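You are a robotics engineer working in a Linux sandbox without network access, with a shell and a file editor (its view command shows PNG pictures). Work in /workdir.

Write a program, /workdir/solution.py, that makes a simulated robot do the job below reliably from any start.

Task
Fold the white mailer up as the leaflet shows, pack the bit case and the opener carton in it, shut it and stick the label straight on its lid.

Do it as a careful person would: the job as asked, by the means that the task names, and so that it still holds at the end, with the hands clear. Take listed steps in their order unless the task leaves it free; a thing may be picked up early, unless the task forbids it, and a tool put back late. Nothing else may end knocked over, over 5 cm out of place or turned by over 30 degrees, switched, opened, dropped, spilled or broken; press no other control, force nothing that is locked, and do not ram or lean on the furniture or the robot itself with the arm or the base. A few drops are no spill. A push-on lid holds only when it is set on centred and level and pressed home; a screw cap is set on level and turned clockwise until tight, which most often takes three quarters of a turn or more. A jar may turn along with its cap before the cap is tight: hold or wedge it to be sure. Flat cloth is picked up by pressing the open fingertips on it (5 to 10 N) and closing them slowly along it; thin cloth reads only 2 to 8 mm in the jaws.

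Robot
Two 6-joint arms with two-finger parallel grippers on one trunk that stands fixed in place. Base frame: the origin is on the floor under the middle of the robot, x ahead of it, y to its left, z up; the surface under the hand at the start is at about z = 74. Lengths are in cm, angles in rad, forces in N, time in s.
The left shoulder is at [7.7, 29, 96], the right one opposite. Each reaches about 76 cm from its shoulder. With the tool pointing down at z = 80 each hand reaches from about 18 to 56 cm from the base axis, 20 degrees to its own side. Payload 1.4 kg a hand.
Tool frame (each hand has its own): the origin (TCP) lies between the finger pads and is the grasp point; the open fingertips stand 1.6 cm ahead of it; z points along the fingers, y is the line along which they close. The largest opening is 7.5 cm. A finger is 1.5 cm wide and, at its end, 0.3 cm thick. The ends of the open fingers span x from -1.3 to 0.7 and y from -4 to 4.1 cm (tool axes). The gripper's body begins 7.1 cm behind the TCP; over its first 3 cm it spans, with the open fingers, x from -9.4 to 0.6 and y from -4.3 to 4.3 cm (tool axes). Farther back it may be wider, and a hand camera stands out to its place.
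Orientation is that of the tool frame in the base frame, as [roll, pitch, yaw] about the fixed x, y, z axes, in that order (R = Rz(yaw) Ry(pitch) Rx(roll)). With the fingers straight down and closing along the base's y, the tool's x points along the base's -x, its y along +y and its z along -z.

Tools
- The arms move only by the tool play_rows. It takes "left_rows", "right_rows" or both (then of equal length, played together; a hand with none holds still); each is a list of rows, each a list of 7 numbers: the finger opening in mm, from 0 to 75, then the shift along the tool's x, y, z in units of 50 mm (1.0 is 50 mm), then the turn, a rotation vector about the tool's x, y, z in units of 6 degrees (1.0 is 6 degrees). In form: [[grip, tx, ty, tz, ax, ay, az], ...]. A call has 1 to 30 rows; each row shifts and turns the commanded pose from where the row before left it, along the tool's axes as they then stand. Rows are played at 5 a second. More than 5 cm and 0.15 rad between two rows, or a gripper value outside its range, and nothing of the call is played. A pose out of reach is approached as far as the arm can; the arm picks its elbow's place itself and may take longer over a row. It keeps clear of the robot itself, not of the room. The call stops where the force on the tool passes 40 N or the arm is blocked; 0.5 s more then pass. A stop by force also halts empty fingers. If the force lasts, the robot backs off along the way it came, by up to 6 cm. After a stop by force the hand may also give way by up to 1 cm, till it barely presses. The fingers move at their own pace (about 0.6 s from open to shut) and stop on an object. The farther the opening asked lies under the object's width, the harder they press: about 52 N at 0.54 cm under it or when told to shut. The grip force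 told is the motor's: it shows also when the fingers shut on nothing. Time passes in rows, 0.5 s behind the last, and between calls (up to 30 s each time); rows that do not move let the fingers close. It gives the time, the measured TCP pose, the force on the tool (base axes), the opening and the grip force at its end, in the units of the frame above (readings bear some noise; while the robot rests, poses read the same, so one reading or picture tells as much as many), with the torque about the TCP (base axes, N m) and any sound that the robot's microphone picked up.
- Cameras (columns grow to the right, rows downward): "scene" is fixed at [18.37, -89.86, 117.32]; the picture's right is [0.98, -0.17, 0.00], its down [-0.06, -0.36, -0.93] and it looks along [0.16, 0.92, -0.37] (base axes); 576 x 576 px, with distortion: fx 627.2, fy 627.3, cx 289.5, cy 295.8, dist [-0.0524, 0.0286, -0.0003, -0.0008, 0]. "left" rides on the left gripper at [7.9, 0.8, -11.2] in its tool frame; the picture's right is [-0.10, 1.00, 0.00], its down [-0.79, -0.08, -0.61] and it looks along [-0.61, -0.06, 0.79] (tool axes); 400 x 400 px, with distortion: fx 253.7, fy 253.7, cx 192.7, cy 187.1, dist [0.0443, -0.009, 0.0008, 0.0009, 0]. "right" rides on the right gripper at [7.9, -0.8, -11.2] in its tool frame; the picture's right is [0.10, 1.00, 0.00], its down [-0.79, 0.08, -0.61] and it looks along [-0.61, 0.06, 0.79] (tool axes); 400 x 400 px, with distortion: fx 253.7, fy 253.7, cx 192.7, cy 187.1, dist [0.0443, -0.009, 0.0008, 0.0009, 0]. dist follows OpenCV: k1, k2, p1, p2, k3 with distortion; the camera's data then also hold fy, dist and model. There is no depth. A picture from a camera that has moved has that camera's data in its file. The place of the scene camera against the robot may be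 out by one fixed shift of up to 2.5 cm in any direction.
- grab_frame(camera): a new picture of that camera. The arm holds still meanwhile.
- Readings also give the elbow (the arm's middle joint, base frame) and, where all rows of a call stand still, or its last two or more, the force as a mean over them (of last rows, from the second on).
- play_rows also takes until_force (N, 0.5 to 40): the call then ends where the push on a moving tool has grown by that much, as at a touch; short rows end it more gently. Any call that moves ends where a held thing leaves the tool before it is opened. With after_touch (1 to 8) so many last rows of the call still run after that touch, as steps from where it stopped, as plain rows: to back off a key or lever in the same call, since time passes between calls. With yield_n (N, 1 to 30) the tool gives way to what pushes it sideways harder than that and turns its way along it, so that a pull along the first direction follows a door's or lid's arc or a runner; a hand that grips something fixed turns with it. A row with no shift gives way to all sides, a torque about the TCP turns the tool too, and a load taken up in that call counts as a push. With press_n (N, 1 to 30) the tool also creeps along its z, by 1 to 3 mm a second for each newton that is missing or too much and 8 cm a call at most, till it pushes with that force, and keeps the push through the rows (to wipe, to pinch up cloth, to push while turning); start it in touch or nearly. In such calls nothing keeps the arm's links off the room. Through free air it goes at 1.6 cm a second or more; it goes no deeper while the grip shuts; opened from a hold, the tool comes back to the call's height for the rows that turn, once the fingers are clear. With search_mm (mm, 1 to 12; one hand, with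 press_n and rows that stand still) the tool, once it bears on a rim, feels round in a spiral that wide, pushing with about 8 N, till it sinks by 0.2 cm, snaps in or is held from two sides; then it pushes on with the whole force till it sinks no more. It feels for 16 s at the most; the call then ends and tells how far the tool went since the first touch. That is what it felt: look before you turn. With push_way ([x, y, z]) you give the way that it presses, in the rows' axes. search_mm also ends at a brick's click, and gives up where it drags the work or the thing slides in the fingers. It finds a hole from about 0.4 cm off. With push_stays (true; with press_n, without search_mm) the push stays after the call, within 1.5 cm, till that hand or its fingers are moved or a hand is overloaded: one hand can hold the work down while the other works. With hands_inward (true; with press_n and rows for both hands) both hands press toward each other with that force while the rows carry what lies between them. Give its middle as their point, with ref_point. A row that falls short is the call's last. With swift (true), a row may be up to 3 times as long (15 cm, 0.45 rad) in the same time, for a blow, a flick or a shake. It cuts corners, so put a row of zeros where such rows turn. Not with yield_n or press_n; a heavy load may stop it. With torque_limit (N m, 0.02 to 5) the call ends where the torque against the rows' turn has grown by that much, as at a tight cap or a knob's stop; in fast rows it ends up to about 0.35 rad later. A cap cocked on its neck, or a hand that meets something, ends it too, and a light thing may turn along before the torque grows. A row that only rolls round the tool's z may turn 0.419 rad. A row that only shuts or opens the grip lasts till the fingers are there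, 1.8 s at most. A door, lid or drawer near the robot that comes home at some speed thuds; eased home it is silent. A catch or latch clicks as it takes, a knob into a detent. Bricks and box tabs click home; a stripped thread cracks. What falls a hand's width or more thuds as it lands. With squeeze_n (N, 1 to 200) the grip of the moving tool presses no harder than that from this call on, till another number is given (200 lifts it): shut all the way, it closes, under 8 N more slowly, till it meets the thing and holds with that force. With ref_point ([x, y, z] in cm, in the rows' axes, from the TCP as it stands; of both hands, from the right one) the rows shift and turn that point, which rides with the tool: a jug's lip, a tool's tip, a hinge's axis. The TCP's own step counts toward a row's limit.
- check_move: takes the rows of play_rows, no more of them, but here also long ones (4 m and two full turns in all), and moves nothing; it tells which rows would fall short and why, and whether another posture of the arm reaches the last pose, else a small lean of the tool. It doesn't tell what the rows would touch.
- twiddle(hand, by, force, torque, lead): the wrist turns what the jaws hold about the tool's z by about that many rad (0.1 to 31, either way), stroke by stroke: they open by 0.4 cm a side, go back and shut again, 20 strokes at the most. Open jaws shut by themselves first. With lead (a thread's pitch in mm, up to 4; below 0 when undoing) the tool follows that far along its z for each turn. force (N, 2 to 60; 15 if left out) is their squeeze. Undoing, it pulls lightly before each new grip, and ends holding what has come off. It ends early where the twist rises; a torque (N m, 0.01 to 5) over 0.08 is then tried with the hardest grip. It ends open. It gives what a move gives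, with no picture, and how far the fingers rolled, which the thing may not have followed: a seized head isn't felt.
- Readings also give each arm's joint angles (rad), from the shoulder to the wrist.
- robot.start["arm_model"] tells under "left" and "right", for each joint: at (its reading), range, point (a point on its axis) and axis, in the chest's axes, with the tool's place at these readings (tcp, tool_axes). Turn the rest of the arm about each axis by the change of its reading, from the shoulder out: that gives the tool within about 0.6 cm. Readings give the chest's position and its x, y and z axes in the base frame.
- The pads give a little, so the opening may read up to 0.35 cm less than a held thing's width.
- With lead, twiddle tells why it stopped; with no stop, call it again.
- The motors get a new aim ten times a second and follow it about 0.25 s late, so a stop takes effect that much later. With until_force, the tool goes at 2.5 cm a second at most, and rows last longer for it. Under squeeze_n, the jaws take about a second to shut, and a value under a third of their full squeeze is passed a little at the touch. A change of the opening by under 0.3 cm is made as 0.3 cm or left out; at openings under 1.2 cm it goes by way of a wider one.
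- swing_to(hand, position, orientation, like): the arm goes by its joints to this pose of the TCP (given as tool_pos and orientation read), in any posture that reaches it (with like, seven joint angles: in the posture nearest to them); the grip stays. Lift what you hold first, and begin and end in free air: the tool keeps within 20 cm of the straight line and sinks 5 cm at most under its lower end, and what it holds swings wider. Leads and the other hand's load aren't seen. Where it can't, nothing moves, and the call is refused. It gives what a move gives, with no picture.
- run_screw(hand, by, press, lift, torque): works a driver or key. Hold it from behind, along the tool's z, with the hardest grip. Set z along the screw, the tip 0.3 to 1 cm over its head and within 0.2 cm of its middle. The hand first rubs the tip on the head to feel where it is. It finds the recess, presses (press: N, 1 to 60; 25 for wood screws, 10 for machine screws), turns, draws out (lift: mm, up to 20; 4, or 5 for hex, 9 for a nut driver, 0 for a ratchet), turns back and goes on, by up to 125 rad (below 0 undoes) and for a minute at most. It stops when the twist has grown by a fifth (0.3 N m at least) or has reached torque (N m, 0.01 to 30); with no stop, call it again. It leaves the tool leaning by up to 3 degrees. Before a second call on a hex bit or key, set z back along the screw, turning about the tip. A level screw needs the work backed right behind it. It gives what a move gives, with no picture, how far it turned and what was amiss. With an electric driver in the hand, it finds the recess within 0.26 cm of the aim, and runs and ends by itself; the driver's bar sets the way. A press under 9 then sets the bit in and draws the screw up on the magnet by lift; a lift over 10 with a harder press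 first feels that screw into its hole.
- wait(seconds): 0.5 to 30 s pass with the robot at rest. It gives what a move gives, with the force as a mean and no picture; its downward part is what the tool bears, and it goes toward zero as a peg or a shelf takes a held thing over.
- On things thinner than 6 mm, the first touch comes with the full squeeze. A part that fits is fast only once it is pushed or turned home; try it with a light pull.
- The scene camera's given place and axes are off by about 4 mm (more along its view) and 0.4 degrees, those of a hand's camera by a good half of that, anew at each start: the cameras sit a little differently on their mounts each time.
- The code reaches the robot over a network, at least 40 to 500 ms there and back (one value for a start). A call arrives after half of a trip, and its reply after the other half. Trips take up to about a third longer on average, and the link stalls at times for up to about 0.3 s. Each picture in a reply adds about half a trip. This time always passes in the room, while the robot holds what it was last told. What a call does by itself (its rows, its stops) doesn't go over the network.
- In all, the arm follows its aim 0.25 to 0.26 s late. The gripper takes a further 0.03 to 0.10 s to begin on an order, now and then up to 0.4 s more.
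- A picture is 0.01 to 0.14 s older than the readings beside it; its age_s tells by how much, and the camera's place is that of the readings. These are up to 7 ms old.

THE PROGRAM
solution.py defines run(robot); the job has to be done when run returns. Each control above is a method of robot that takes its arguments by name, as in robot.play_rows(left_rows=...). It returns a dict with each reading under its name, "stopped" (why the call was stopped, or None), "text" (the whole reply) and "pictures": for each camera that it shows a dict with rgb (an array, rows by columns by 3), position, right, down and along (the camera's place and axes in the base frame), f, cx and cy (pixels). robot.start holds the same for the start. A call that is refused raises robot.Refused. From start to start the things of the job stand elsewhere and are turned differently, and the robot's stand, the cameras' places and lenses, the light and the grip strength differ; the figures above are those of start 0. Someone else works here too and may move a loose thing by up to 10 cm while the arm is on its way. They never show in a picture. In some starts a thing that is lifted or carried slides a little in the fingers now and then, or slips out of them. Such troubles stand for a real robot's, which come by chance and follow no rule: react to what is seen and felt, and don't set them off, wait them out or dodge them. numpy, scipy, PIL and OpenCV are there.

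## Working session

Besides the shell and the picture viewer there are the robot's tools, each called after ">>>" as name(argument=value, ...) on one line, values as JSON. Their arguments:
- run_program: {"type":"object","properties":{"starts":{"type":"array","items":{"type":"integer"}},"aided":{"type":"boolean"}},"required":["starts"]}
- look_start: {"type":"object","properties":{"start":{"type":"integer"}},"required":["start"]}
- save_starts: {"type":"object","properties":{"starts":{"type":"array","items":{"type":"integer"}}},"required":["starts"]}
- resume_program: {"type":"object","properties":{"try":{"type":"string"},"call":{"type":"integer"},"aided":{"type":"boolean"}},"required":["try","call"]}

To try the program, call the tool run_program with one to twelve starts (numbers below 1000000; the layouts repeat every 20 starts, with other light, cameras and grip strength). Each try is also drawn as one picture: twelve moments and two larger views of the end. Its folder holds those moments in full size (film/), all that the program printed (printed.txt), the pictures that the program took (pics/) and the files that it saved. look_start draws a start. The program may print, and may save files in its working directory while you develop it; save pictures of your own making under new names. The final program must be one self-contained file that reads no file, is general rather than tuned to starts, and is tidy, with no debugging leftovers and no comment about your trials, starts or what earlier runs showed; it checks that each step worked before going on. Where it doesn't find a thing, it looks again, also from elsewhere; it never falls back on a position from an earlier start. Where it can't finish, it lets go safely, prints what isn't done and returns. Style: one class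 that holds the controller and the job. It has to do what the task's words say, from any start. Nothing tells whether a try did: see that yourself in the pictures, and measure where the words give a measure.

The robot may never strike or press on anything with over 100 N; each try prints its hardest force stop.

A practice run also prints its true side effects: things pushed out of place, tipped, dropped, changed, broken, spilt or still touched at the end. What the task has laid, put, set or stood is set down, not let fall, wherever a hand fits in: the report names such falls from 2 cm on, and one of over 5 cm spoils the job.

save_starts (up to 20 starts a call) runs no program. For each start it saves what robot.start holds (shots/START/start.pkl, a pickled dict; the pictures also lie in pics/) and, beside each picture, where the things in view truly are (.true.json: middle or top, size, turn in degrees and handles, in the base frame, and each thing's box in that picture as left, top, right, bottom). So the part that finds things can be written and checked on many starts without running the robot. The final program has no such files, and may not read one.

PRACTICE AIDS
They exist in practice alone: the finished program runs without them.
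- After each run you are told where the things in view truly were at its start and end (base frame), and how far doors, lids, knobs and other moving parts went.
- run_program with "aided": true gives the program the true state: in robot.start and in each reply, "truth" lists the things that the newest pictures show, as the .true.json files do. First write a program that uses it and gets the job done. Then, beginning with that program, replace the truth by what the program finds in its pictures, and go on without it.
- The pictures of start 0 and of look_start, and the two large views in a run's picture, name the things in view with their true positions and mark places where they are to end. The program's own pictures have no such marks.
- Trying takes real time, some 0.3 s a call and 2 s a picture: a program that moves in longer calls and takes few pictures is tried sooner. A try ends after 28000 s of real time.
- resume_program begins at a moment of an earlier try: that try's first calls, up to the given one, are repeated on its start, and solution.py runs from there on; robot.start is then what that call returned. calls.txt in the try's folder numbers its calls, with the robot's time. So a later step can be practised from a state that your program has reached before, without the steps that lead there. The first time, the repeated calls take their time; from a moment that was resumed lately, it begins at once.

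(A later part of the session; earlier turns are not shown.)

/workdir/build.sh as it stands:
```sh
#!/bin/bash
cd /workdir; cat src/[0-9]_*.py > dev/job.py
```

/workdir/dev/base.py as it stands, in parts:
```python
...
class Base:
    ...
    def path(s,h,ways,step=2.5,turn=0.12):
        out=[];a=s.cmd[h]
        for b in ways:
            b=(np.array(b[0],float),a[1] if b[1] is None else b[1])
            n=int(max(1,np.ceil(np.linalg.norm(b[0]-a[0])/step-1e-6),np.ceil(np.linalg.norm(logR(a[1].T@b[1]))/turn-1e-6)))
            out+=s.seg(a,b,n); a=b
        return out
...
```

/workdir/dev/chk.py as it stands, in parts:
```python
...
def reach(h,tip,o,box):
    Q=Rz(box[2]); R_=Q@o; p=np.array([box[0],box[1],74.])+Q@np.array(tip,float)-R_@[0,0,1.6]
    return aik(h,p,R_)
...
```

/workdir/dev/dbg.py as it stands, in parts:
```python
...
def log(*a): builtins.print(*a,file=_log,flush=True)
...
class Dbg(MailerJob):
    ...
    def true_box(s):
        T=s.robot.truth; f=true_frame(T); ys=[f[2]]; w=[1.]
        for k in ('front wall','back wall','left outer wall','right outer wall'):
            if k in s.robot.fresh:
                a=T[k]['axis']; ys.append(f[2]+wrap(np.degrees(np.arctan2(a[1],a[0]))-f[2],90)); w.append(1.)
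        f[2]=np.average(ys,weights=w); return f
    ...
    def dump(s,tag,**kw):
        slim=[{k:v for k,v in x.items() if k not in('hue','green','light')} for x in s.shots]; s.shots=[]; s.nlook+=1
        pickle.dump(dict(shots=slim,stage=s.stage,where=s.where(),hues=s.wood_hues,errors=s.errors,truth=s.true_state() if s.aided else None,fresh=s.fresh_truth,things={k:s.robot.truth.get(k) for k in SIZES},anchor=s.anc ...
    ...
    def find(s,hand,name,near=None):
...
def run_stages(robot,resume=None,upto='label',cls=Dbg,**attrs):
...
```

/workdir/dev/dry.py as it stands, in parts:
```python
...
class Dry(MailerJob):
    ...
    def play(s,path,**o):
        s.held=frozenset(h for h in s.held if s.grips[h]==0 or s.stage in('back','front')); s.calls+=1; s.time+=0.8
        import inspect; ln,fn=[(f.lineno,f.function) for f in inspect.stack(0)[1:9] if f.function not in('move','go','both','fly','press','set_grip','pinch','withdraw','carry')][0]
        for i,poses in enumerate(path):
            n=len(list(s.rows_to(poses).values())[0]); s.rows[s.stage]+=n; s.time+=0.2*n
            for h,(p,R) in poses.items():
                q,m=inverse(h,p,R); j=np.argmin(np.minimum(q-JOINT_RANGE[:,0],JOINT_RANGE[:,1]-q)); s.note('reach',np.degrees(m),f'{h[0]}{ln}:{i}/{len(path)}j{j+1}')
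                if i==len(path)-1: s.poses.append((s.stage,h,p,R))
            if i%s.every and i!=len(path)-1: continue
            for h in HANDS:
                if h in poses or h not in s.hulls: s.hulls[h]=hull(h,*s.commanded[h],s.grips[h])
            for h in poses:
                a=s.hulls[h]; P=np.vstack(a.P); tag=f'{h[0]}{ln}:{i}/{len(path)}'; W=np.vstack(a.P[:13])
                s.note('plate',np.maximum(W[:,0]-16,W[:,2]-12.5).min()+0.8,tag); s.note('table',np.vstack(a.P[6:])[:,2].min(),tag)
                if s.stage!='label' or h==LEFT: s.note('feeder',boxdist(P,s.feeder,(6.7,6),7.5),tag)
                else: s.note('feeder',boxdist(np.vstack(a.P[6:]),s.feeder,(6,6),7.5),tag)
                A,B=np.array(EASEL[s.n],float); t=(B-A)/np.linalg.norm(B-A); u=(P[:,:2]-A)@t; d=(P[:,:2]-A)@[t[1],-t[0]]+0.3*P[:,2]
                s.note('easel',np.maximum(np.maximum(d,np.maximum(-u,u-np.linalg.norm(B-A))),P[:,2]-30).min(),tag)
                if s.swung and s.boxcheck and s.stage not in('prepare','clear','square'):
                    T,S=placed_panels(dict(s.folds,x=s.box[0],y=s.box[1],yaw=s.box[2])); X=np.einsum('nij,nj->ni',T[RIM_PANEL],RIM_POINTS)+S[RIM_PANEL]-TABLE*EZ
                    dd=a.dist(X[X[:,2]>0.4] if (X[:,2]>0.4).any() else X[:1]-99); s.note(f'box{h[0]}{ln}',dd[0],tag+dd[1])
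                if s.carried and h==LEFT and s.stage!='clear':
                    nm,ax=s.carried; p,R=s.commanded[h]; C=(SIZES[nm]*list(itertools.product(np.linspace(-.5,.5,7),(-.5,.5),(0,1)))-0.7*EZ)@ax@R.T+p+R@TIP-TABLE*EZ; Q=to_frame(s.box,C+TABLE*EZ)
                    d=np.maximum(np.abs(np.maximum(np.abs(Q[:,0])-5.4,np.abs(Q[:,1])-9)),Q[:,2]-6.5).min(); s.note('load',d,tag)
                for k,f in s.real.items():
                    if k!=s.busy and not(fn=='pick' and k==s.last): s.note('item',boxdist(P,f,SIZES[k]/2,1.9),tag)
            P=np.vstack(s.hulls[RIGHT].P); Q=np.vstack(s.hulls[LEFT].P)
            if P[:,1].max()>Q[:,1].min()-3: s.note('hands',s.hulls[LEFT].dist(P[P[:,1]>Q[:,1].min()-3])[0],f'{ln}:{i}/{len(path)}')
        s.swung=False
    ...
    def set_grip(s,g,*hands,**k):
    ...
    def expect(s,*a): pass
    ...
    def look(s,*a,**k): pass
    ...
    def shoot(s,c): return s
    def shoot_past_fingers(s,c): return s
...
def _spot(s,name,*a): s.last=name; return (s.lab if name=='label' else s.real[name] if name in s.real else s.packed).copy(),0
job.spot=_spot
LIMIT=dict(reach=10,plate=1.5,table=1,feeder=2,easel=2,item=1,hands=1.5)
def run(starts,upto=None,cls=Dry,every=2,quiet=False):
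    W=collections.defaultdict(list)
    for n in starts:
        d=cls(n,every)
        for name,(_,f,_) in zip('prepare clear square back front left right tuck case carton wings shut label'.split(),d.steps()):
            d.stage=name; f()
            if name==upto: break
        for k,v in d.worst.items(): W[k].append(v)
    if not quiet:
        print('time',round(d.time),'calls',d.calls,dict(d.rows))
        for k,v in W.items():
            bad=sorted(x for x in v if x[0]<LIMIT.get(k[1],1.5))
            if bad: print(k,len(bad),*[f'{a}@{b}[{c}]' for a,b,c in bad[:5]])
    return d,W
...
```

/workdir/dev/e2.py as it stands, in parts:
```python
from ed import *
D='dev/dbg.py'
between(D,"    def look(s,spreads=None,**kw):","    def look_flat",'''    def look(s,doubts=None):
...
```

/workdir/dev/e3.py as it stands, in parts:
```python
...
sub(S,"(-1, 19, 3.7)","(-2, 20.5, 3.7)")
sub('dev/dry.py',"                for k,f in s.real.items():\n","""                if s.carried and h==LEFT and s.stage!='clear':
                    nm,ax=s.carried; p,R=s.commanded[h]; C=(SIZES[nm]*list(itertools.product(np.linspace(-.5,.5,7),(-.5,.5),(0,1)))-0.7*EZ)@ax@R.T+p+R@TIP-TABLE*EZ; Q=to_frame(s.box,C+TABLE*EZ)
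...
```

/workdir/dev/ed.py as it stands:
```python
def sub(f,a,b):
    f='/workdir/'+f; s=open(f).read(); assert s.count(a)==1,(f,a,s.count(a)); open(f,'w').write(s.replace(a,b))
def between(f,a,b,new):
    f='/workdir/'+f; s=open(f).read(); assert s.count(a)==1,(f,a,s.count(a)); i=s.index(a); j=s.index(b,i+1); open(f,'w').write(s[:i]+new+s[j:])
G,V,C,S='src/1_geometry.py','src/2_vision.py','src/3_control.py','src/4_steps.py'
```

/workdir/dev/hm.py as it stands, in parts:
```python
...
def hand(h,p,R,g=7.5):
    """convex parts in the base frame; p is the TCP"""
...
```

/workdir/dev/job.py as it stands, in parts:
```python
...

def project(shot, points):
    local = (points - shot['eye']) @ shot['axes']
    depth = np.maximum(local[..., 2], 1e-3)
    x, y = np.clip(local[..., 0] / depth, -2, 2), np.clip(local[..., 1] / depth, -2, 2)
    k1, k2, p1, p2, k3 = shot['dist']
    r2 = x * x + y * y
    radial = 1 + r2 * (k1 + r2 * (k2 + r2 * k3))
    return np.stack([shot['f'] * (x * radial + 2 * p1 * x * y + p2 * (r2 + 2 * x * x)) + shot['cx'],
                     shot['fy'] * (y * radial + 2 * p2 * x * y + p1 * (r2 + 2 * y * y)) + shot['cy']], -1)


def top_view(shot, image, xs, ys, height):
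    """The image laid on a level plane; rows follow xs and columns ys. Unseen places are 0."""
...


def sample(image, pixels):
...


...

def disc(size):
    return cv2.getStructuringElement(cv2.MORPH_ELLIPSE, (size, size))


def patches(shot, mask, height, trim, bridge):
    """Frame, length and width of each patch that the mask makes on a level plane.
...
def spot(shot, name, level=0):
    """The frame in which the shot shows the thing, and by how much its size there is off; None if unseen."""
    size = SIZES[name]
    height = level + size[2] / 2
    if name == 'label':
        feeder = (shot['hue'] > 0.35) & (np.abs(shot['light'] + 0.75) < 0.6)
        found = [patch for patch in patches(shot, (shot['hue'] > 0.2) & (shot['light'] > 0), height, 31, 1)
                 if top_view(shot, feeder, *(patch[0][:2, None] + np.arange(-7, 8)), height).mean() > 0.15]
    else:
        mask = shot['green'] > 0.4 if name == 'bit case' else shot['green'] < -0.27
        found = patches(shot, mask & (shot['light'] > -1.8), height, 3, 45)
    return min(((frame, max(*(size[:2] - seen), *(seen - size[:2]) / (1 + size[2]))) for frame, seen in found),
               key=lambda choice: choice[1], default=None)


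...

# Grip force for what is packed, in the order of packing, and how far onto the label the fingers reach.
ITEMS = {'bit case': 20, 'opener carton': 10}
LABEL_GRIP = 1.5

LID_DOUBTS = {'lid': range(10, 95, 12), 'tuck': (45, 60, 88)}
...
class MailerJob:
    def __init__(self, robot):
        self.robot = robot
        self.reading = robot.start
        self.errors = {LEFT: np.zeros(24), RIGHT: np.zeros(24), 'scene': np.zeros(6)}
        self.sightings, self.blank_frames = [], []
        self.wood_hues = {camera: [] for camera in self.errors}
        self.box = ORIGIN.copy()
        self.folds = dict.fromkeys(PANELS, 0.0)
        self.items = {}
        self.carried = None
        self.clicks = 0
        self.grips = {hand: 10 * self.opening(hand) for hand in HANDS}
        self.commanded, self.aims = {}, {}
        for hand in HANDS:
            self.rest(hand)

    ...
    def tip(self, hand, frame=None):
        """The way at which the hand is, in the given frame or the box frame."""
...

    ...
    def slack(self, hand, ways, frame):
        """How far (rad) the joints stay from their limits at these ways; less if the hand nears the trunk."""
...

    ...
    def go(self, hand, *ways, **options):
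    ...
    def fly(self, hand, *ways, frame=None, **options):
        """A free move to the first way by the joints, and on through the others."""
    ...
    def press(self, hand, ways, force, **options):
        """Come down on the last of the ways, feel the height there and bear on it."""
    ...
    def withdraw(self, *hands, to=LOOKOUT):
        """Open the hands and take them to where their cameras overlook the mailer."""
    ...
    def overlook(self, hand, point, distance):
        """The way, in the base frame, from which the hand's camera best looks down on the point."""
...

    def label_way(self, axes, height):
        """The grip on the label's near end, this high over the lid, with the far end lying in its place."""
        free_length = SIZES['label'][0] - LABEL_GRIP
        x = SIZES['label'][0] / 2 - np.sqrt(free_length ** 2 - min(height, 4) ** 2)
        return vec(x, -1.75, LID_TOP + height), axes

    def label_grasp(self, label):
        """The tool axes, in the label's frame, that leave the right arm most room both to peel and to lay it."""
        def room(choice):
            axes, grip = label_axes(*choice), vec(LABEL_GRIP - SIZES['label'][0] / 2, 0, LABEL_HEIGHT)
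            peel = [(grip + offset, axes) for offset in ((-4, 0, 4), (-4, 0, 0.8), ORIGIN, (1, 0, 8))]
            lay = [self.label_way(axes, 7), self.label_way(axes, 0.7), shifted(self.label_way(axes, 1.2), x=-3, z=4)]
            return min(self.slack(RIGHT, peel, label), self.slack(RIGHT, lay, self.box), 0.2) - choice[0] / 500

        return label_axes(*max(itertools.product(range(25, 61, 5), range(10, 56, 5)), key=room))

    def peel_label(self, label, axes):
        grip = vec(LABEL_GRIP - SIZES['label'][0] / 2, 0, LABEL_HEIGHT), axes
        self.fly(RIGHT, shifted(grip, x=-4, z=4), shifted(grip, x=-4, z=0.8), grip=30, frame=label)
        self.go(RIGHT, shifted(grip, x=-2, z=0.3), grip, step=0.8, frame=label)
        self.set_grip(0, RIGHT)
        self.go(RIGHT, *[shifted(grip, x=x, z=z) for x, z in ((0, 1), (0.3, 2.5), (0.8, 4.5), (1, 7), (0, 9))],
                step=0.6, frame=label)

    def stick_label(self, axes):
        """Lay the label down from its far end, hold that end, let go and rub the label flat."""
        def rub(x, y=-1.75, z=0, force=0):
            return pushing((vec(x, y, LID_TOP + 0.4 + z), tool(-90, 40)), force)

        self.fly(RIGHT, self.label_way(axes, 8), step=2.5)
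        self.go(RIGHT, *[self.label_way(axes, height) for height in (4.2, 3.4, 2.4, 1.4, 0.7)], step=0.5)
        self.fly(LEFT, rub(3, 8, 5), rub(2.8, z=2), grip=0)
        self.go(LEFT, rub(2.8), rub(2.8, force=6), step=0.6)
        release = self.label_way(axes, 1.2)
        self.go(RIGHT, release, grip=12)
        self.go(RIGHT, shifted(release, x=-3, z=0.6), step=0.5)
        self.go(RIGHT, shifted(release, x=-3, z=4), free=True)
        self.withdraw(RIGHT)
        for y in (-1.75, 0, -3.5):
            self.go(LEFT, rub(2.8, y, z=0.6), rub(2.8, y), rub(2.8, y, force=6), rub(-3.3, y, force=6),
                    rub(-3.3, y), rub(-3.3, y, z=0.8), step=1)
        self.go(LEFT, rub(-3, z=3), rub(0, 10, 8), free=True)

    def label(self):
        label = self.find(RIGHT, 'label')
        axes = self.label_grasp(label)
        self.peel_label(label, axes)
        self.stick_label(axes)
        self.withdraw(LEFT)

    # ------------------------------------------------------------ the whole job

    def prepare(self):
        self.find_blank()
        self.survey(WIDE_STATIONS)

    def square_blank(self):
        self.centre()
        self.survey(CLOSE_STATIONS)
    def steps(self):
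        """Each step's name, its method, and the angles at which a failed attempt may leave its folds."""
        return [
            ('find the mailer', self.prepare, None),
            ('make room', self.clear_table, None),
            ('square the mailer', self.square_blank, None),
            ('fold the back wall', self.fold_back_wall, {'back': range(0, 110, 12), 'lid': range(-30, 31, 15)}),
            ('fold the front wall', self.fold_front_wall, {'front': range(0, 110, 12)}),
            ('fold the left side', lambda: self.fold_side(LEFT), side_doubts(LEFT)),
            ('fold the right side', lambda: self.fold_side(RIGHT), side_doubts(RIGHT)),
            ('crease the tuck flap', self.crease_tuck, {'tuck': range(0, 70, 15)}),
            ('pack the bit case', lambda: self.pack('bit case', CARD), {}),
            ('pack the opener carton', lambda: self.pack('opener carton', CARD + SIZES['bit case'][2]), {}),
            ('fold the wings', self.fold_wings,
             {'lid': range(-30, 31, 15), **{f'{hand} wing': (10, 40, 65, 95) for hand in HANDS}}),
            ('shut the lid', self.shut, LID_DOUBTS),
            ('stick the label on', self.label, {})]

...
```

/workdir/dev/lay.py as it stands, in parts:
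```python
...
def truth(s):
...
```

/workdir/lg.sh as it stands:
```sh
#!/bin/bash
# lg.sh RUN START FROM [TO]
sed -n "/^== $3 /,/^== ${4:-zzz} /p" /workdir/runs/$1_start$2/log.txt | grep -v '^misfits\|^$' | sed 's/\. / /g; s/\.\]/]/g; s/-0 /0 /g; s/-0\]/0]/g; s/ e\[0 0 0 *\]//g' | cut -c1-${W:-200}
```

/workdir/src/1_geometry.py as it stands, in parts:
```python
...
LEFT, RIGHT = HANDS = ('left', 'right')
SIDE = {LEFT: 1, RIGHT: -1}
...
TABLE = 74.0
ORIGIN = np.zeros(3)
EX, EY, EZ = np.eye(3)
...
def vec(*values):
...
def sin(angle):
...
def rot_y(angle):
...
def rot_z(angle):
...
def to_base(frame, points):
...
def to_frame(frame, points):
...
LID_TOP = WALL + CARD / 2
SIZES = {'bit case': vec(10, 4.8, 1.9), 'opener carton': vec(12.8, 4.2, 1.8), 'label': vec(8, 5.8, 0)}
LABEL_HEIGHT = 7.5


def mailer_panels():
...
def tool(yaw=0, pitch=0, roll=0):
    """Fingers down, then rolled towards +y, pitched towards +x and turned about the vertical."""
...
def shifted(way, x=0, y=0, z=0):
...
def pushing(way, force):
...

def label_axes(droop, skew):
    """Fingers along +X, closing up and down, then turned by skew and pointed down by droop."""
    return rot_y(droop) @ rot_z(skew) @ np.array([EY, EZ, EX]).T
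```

View /workdir/tmp/lb.png

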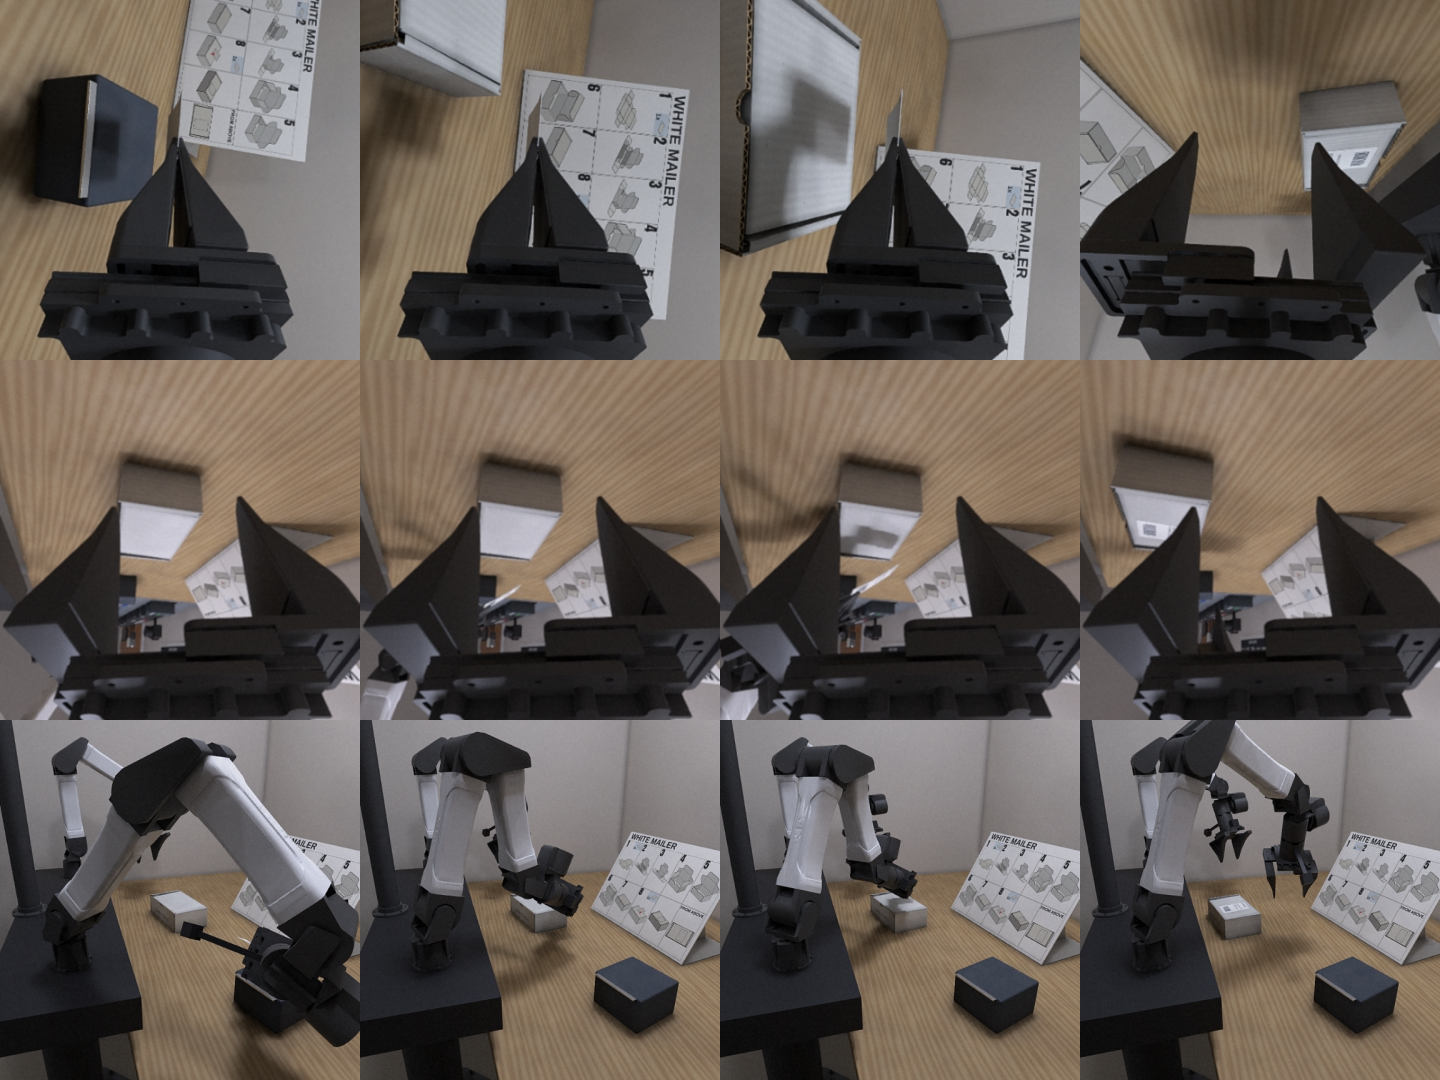

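```bash
cd /workdir/dev && python3 - <<'E'
from ed import *
between(V,"    if name == 'label':\n        feeder","    else:\n        mask = shot['green']","""    if name == 'label':
        feeder = (shot['hue'] > 0.35) & (np.abs(shot['light'] + 0.75) < 0.6)
        found = [patch for patch in patches(shot, (shot['hue'] > 0.2) & (shot['light'] > 0), height, 31 if level else 9, 1)
                 if not level or top_view(shot, feeder, *(patch[0][:2, None] + np.arange(-7, 8)), height).mean() > 0.15]
""")
sub(V,"def disc(size):",'''def seen_from(shot, point, axes):
    """The shot as it would be if the plane through the point, with these axes, were the table at VIEW_CENTRE."""
    return dict(shot, eye=(shot['eye'] - point) @ axes + VIEW_CENTRE + TABLE * EZ, axes=axes.T @ shot['axes'])


def disc(size):''')
sub(V,"def project(shot, points):","VIEW_CENTRE = vec(40, 0, 0)\n\n\ndef project(shot, points):")
sub(G,"LABEL_HEIGHT = 7.5\n","LABEL_HEIGHT = 7.5\nLABEL_PLACE = vec(0, -1.75, LID_TOP)\n")
sub(G,'''def label_axes(droop, skew):
    """Fingers along +X, closing up and down, then turned by skew and pointed down by droop."""
    return rot_y(droop) @ rot_z(skew) @ np.array([EY, EZ, EX]).T
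''','''def label_axes(droop, skew):
    """Fingers along +X, closing up and down, then turned by skew and pointed down by droop."""
    return rot_y(droop) @ rot_z(skew) @ np.array([EY, EZ, EX]).T


def label_way(droop, hold, height):
    """The way, this high over the lid, that puts the label's far end in its place; hold is the grip's frame on it."""
    end = SIZES['label'][0] / 2
    x = end - np.sqrt((end - hold[0]) ** 2 - min(height, (end - hold[0]) * sin(droop)) ** 2)
    return LABEL_PLACE + (x, hold[1], height), label_axes(droop, hold[2])
''')
sub(C,"""# Grip force for what is packed, in the order of packing, and how far onto the label the fingers reach.""","""# Grip force for what is packed, in the order of packing, and where along the label the fingertips take it.""")
sub(C,"LABEL_GRIP = 1.5","LABEL_GRIP = -2.5")
sub(C,"        self.carried = None\n","        self.carried = self.label_hold = None\n")
between(S,"    def label_way(self","    # ------------------------------------------------------------ the whole job",'''    def label_grasp(self, label):
        """The droop and the hold that leave the right arm most room both to peel the label and to lay it."""
        def room(choice):
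            grip = vec(LABEL_GRIP, 0, LABEL_HEIGHT), label_axes(choice[0], choice[1][2])
            peel = [shifted(grip, x=x, z=z) for x, z in ((-4, 4), (-4, 0.8), (0, 0), (1, 8))]
            lay = [label_way(*choice, 7), label_way(*choice, 0.7), shifted(label_way(*choice, 1.2), x=-3, z=4)]
            return min(self.slack(RIGHT, peel, label), self.slack(RIGHT, lay, self.box), 0.2) - choice[0] / 500

        return max(((droop, vec(LABEL_GRIP, 0, skew)) for droop in range(25, 61, 5) for skew in range(10, 56, 5)),
                   key=room)

    def peel_label(self):
        label = self.find(RIGHT, 'label')
        droop, hold = self.label_grasp(label)
        grip = vec(LABEL_GRIP, 0, LABEL_HEIGHT), label_axes(droop, hold[2])
        self.fly(RIGHT, shifted(grip, x=-4, z=4), shifted(grip, x=-4, z=0.8), grip=30, frame=label)
        self.go(RIGHT, shifted(grip, x=-2, z=0.3), grip, step=0.8, frame=label, until_force=20)
        self.set_grip(0, RIGHT)
        self.go(RIGHT, *[shifted(grip, x=x, z=z) for x, z in ((0, 1), (0.3, 2.5), (0.8, 4.5), (1, 7), (0, 9))],
                step=0.6, frame=label)
        shot = self.shoot(RIGHT)
        points = to_base(label, list(itertools.product((1, 2, 3), (-2, 0, 2), [LABEL_HEIGHT])))
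        self.expect((sample(shot['light'], project(shot, points)) > 0).mean() < 0.3, 'the label stayed on its feeder')
        self.label_hold = droop, hold

    def measure_hold(self, droop, hold):
        """Show the label to the left camera, to see how it really sits in the right hand."""
        self.fly(RIGHT, shifted(label_way(droop, hold, 7), y=-13), step=2.5)
        point, axes = self.tip(RIGHT, ORIGIN)
        plane = axes @ label_axes(0, hold[2]).T
        for aside in (2, 6):
            self.fly(LEFT, self.overlook(LEFT, point + 3 * plane[:, 0] + aside * EY, 12), grip=75, frame=ORIGIN)
            seen = spot(seen_from(self.shoot_past_fingers(LEFT), point + TABLE * EZ, plane), 'label')
            if seen and seen[1] < 0.6 and np.linalg.norm(seen[0][:2] - VIEW_CENTRE[:2]) < 5:
                hold = vec(*to_frame(seen[0], VIEW_CENTRE)[:2], hold[2] - seen[0][2])
                break
        self.withdraw(LEFT)
        return hold

    def lay_label(self):
        """Lay the label down from its far end, hold that end down with the left hand and let go."""
        droop, hold = self.label_hold
        hold = self.measure_hold(droop, hold)
        self.look()
        self.fly(RIGHT, label_way(droop, hold, 8), step=2.5)
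        touch = (SIZES['label'][0] / 2 - hold[0]) * sin(droop)
        self.go(RIGHT, *[label_way(droop, hold, height) for height in np.linspace(touch + 0.5, 0.7, 5)], step=0.5)
        self.fly(LEFT, lid_touch(LEFT, 3, 9, 5), lid_touch(LEFT, 2.8, z=2), grip=0)
        self.go(LEFT, lid_touch(LEFT, 2.8), lid_touch(LEFT, 2.8, force=6), step=0.6)
        release = label_way(droop, hold, 1.2)
        self.go(RIGHT, release, grip=12)
        self.label_hold = None
        self.go(RIGHT, shifted(release, x=-3, z=0.6), step=0.5)
        self.go(RIGHT, shifted(release, x=-3, z=4), free=True)

    def stick_label(self):
        """Lay the label, rub it flat while the right hand holds the box, and see that its print is on the lid."""
        if self.label_hold:
            self.lay_label()
        self.withdraw(RIGHT)
        self.press(RIGHT, [lid_touch(RIGHT, 0, -6, 4), lid_touch(RIGHT, 0, -5)], 13, grip=0)
        for y in (0, 1.8, -1.8):
            self.go(LEFT, *[lid_touch(LEFT, x, y, z, force) for x, z, force in (
                (3.2, 0.8, 0), (3.2, 0, 0), (3.2, 0, 4), (-3.6, 0, 4), (-3.6, 0, 0), (-3.6, 0.8, 0))], step=1)
        self.go(LEFT, lid_touch(LEFT, -3, z=3), lid_touch(LEFT, 0, 12, 8), free=True)
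        self.go(RIGHT, lid_touch(RIGHT, 0, -5), lid_touch(RIGHT, 0, -6, 4), free=True)
        self.withdraw(*HANDS)
        self.look(LID_DOUBTS)
        self.expect(self.folds['lid'] > 82, 'the lid has come open')
        centre = to_base(self.box, LABEL_PLACE)
        self.fly(LEFT, self.overlook(LEFT, centre - TABLE * EZ, 12), frame=ORIGIN)
        shot = seen_from(self.shoot(LEFT), centre, rot_z(self.box[2]))
        light = top_view(shot, shot['light'], VIEW_CENTRE[0] + np.arange(-4, 4, 0.1), np.arange(-3, 3, 0.1), 0)
        self.withdraw(LEFT)
        self.expect((light < cv2.blur(light, (15, 15)) - 0.1).mean() > 0.04, 'the label is not seen on the lid')

''')
sub(G,"def label_axes(",'''def lid_touch(hand, x, y=0, z=0, force=0):
    """The fingertips on the shut lid, this far from the middle of the label's place."""
    return pushing((LABEL_PLACE + (x, y, z + 0.4), tool(-90 * SIDE[hand], 40)), force)


def label_axes(''')
sub(S,"""            ('stick the label on', self.label, {})]""","""            ('peel the label', self.peel_label, {}),
            ('stick the label on', self.stick_label, None)]""")
sub('dev/dbg.py',"wings shut label'","wings shut peel label'")
sub('dev/dry.py',"wings shut label'","wings shut peel label'")
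sub('dev/dry.py',"if s.stage!='label' or h==LEFT:","if s.stage!='peel' or h==LEFT:")
sub('dev/dry.py',"job.spot=_spot","""job.spot=_spot; job.seen_from=lambda s,*a: s; job.sample=lambda *a: np.zeros(3); job.project=lambda *a: 0; job.top_view=lambda *a: np.zeros((9,9),np.float32); Dry.__getitem__=lambda s,k: 0""")
E
cd .. && ./build.sh && cd tmp && python3 ../dev/dry.py "[1,9,12]" x b 2>&1 | grep "time\|peel\|label\|Error\|line" | cut -c1-200
```

```text
time 714 calls 303 {'prepare': 54, 'clear': 48, 'square': 129, 'back': 348, 'front': 148, 'left': 259, 'right': 290, 'tuck': 74, 'case': 135, 'carton': 91, 'wings': 133, 'shut': 107, 'peel': 59, 'labe
('peel', 'reach') 3 4.7@1[r1666:17/18j4] 7.8@9[r1663:12/14j4] 8.9@12[r1663:17/18j4]
('label', 'reach') 3 -1.1@9[r1700:6/7j6] 6.0@12[r1700:6/7j4] 9.0@1[r1700:6/7j6]
('label', 'hands') 1 1.2@9[1707:6/24]
```

```bash
cd /workdir && sed -n '1700p;1707p;1663p;1666p' dev/job.py; cat > solution.py <<'E'
import sys; sys.path.insert(0,'/workdir/dev')
from dbg import *
import dbg
class J(Dbg):
    def load(s,run,name): super().load(run,'label'); s.label_hold=None
    def measure_hold(s,droop,hold):
        s.shots=[]; out=super().measure_hold(droop,hold); s.dump('hold'); t=s.robot.truth['label']; p,R=s.tip(RIGHT,ORIGIN); f=R@label_axes(0,0).T
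        log('HOLD',droop,hold,out,'true skew',np.degrees(np.arctan2((R@label_axes(0,hold[2]).T)[1,0],(R@label_axes(0,hold[2]).T)[0,0]))+hold[2]-(t['yaw']+90),t['centre'],p); return out
    def stick_label(s):
        try: super().stick_label()
        finally: s.dump('done'); t=s.robot.truth['label']; b=s.true_box(); log('LABEL',to_frame(b,t['centre']),t['yaw']+90-b[2],t['tilt'])
def run(robot): run_stages(robot,resume=('109_start1','peel'),cls=J)
E
```

```text
        self.fly(RIGHT, shifted(grip, x=-4, z=4), shifted(grip, x=-4, z=0.8), grip=30, frame=label)
        self.go(RIGHT, *[shifted(grip, x=x, z=z) for x, z in ((0, 1), (0.3, 2.5), (0.8, 4.5), (1, 7), (0, 9))],
        self.go(RIGHT, shifted(release, x=-3, z=0.6), step=0.5)
        self.withdraw(RIGHT)
```

>>> resume_program(try="109_start1", call=409, aided=true)

```text
start 1: the program ran to its end; ended at 691 s after 41 calls; force stops 0; side effects: none; picture: runs/110_start1/film.png
truly, at the start (base frame, cm): white mailer middle [26.0, -4.1, 74.1], turned -115.0 degrees; bit case middle [33.3, 34.1, 74.9], turned 139.0 degrees; white mailer inside top [26.4, -4.3, 74.3], turned -115.0 degrees; opener carton middle [43.6, 26.9, 74.9], turned 86.0 degrees; label middle [39.2, -40.0, 81.5], turned -74.0 degrees; white mailer left wall top middle [32.9, 10.3, 74.1], turned to 0.0 degrees (shut 90.0, open 0.0); white mailer left inner wall middle [34.4, 13.4, 74.1], turned to 0.0 degrees (shut 90.0, open 0.0); white mailer left outer wall middle [31.4, 7.2, 74.1], turned to -0.0 degrees (shut 90.0, open 0.0); white mailer left front ear middle [23.3, 9.8, 74.1], turned to -0.0 degrees (shut 90.0, open 0.0); white mailer left back ear middle [38.5, 2.5, 74.1], turned to 0.0 degrees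 (shut 90.0, open 0.0); white mailer right back ear middle [28.7, -18.0, 74.1], turned to 0.0 degrees (shut 90.0, open 0.0); white mailer back wall middle [33.8, -7.8, 74.1], turned to -0.0 degrees (shut 90.0, open 0.0); white mailer right lid wing middle [36.8, -20.9, 74.1], turned to 0.0 degrees (shut 90.0, open 0.0); white mailer right outer wall middle [20.7, -15.4, 74.1], turned to -0.0 degrees (shut 90.0, open 0.0); white mailer right wall top middle [19.2, -18.5, 74.1], turned to 0.0 degrees (shut 90.0, open 0.0); white mailer lid middle [41.3, -11.4, 74.1], turned to -0.0 degrees (shut 90.0, open 0.0)
truly, at the end (base frame, cm): white mailer middle [38.0, 9.7, 74.1], turned -80.0 degrees; label middle [37.8, 7.9, 80.4], turned -81.0 degrees; white mailer right wall top middle [39.6, 0.9, 80.5], turned to 80.7 degrees (shut 90.0, open 0.0); white mailer left wall top middle [36.4, 18.6, 80.5], turned to 78.6 degrees (shut 90.0, open 0.0); white mailer right outer wall middle [39.7, 0.5, 77.3], turned to 89.6 degrees (shut 90.0, open 0.0); white mailer right front ear middle [36.6, 0.3, 77.2], turned to 89.5 degrees (shut 90.0, open 0.0); white mailer right inner wall middle [39.6, 1.2, 77.5], turned to 98.6 degrees (shut 90.0, open 0.0); white mailer left outer wall middle [36.3, 18.9, 77.3], turned to 89.7 degrees (shut 90.0, open 0.0); white mailer left inner wall middle [36.4, 18.2, 77.5], turned to 100.6 degrees (shut 90.0, open 0.0); white mailer left lid wing middle [36.7, 17.5, 77.9], turned to 97.8 degrees (shut 90.0, open 0.0); white mailer lid middle [38.0, 9.7, 80.2], turned to 91.3 degrees (shut 90.0, open 0.0); white mailer front wall middle [32.6, 8.7, 77.3], turned to 88.1 degrees (shut 90.0, open 0.0); white mailer tuck flap middle [32.9, 8.8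, 77.2], turned to 88.3 degrees (shut 90.0, open 0.0); white mailer back wall middle [43.2, 10.7, 77.3], turned to 91.2 degrees (shut 90.0, open 0.0); label feeder middle [43.3, -38.8, 77.7], turned -74.0 degrees; white mailer leaflet middle [70.5, -6.5, 87.3], turned -82.0 degrees
truly, parts that move: white mailer left wall top turns from 90 (shut) to 0 (open) degrees: 0 at the start, 0 to 78.6 on the way, 78.6 at the end; white mailer left inner wall turns from 90 (shut) to 0 (open) degrees: 0 at the start, 0 to 100.6 on the way, 100.6 at the end; white mailer left outer wall turns from 90 (shut) to 0 (open) degrees: -0 at the start, -0 to 89.7 on the way, 89.7 at the end; white mailer left front ear turns from 90 (shut) to 0 (open) degrees: -0 at the start, -0 to -0 on the way, -0 at the end; white mailer left back ear turns from 90 (shut) to 0 (open) degrees: 0 at the start, 0 to 89.5 on the way, 89.5 at the end; white mailer right back ear turns from 90 (shut) to 0 (open) degrees: 0 at the start, 0 to 0 on the way, 0 at the end; white mailer back wall turns from 90 (shut) to 0 (open) degrees: -0 at the start, -0 to 91.2 on the way, 91.2 at the end; white mailer right lid wing turns from 90 (shut) to 0 (open) degrees: 0 at the start, 0 to 95.4 on the way, 95.2 at the end
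```

```bash
cd /workdir && ./lg.sh 110 1 peel | cut -c1-170 | head -60
```

```text
== peel call 409
410 [619] peel_label:1660 R[-5.4 -43.8 22 ] e[-0.1 0.1 0.1] F[-6 1 -2] o7.5 | box[-0.2 -0.3  0.4]
412 [621] peel_label:1660 R[-8.3 -49.2 19.3] e[-0.1 0.1 -0.1] F[3 -1 2] o7.5 
found label [ 39.1 -39.7  18.4] error [0.05, 0.29] 2.6 pictures 2
414 [625] peel_label:1663 R[-13.6 -50.3 8.3] e[-0.1 0.1 0 ] F[0 2 3] o3.01 
415 [627] peel_label:1664 R[-9.6 -49.7 7.4] e[-0.1 0 -0.1] F[0 -1 1] o3.01 
416 [628] peel_label:1665 R[-9.5 -49.7 8.2] e[0 0.1 0.7] F[-3 -2 5] o0.03 
417 [632] peel_label:1666 R[-9.4 -49.8 16.3] e[0.1 0 -0.2] F[1 -1 -2] o0.03 
== label call 418
419 [636] measure_hold:1675 R[-1.6 -14.9 13.4] e[0 -0.2 -0.1] F[0 -1 3] o0.03 
420 [639] measure_hold:1679 L[-4 -11.9 22.5] e[-0.2 0.2 -0.3] F[-2 5 -2] o7.49 
422 [641] measure_hold:1679 L[-3.4 -8.1 22.5] e[-0.3 0 -0.3] F[3 -5 2] o7.49 
424 [644] measure_hold:1684 L[-0.9 21.2 15 ] e[0.1 0.2 0 ] F[3 0 0] o7.49 
HOLD 30 [-2.5  0  35 ] [-2.5  0  35 ] true skew 36.639485540575635 [40.8, -4.7, 85.8] [38.6 -4.8 13.3]
427 LOOK lay_label:1691 [37.2 10.1 10 ] back85 lid99 w0.10 157/214 ERR [-0.4 0.2 -0.2] back-4 lid+7 Lwing-8 Rwing-5
428 [647] lay_label:1692 R[-1.5 -1.7 14.7] e[0.2 0.1 0.2] F[1 -1 2] o0.03 | box[ 0.4 -0.2  0.2]
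429 [651] lay_label:1694 R[-2.4 -1.6 7.5] e[0.1 0.1 0.3] F[-2 -4 6] o0.03 
430 [653] lay_label:1695 L[2.5 -1.7 9 ] e[-0.3 0.1 0.2] F[-4 1 1] o0.0 
431 [655] lay_label:1696 L[2.7 -1.6 6.6] e[-0.1 0.2 -0.2] F[2 -1 7] o0.0 
432 [656] lay_label:1698 R[-2.1 -1.7 8.1] e[0.3 0.1 0.4] F[2 1 1] o1.22 
433 [658] lay_label:1700 R[-5.5 -1.8 7.9] e[-0.1 -0.1 -0.3] F[2 0 -3] o1.23 
434 [659] lay_label:1701 R[-5.4 -1.7 11.6] e[0 0.1 -0.1] F[1 1 -4] o1.23 
435 [664] stick_label:1707 R[-0.8 -21.1 14.9] e[0.2 -0.1 -0.1] F[4 1 0] o7.5 
436 [666] stick_label:1708 R[-0.2 -6.7 8.5] e[-0.2 0 0.2] F[-3 -2 1] o0.0 
437 [667] stick_label:1708 R[-0.1 -6.7 6.5] e[-0.1 0 0.1] F[1 -1 3] o0.0 
438 [668] stick_label:1708 R[-0.1 -6.9 6.2] e[-0.1 -0.2 -0.3] F[0 -1 15] o0.0 
439 [671] stick_label:1710 L[-3.5 -1.8 7.6] e[0.1 -0.1 -0.1] F[2 -1 -2] o0.0 
440 [676] stick_label:1710 L[-3.7 0 7.7] e[-0.1 -0.1 0.1] F[1 0 -3] o0.0 | back 91
441 [680] stick_label:1710 L[-2.2 -3.2 7.7] e[1.4 0.3 0.1] F[5 8 3] o0.0 | box[ 0.7 -0.5  0.2]
442 [683] stick_label:1712 L[0 10.2 14.9] F[-4 0 -1] o0.0 
443 [684] stick_label:1713 R[-0.1 -7.7 10.7] e[-0.1 0 -0.2] F[0 1 0] o0.0 
444 [686] stick_label:1714 L[-0.9 20.9 15 ] e[0.1 -0.1 0 ] F[3 0 0] o7.44 R[-1 -20.6 15 ] e[0 0.4 0 ] F[3 0 1] o7.49 
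447 LOOK stick_label:1715 [38.1 10.2 9.7] back90 w0.08 243/342 ERR [0.1 0.4 -0.5] lid+8 Lwing-8 Rwing-5
448 [689] stick_label:1718 L[-1.1 -1.1 18.4] e[-0.1 0.1 0 ] F[-3 2 -2] o7.44 | tuck 88 box[-0.2 -0.4  0.5]
450 [691] stick_label:1721 L[-1.3 21 15 ] e[-0.3 0 0 ] F[4 -1 0] o7.44 
LABEL [-0.5 -1.7  6.4] -1.3261690499920427 3
== end call 450
```

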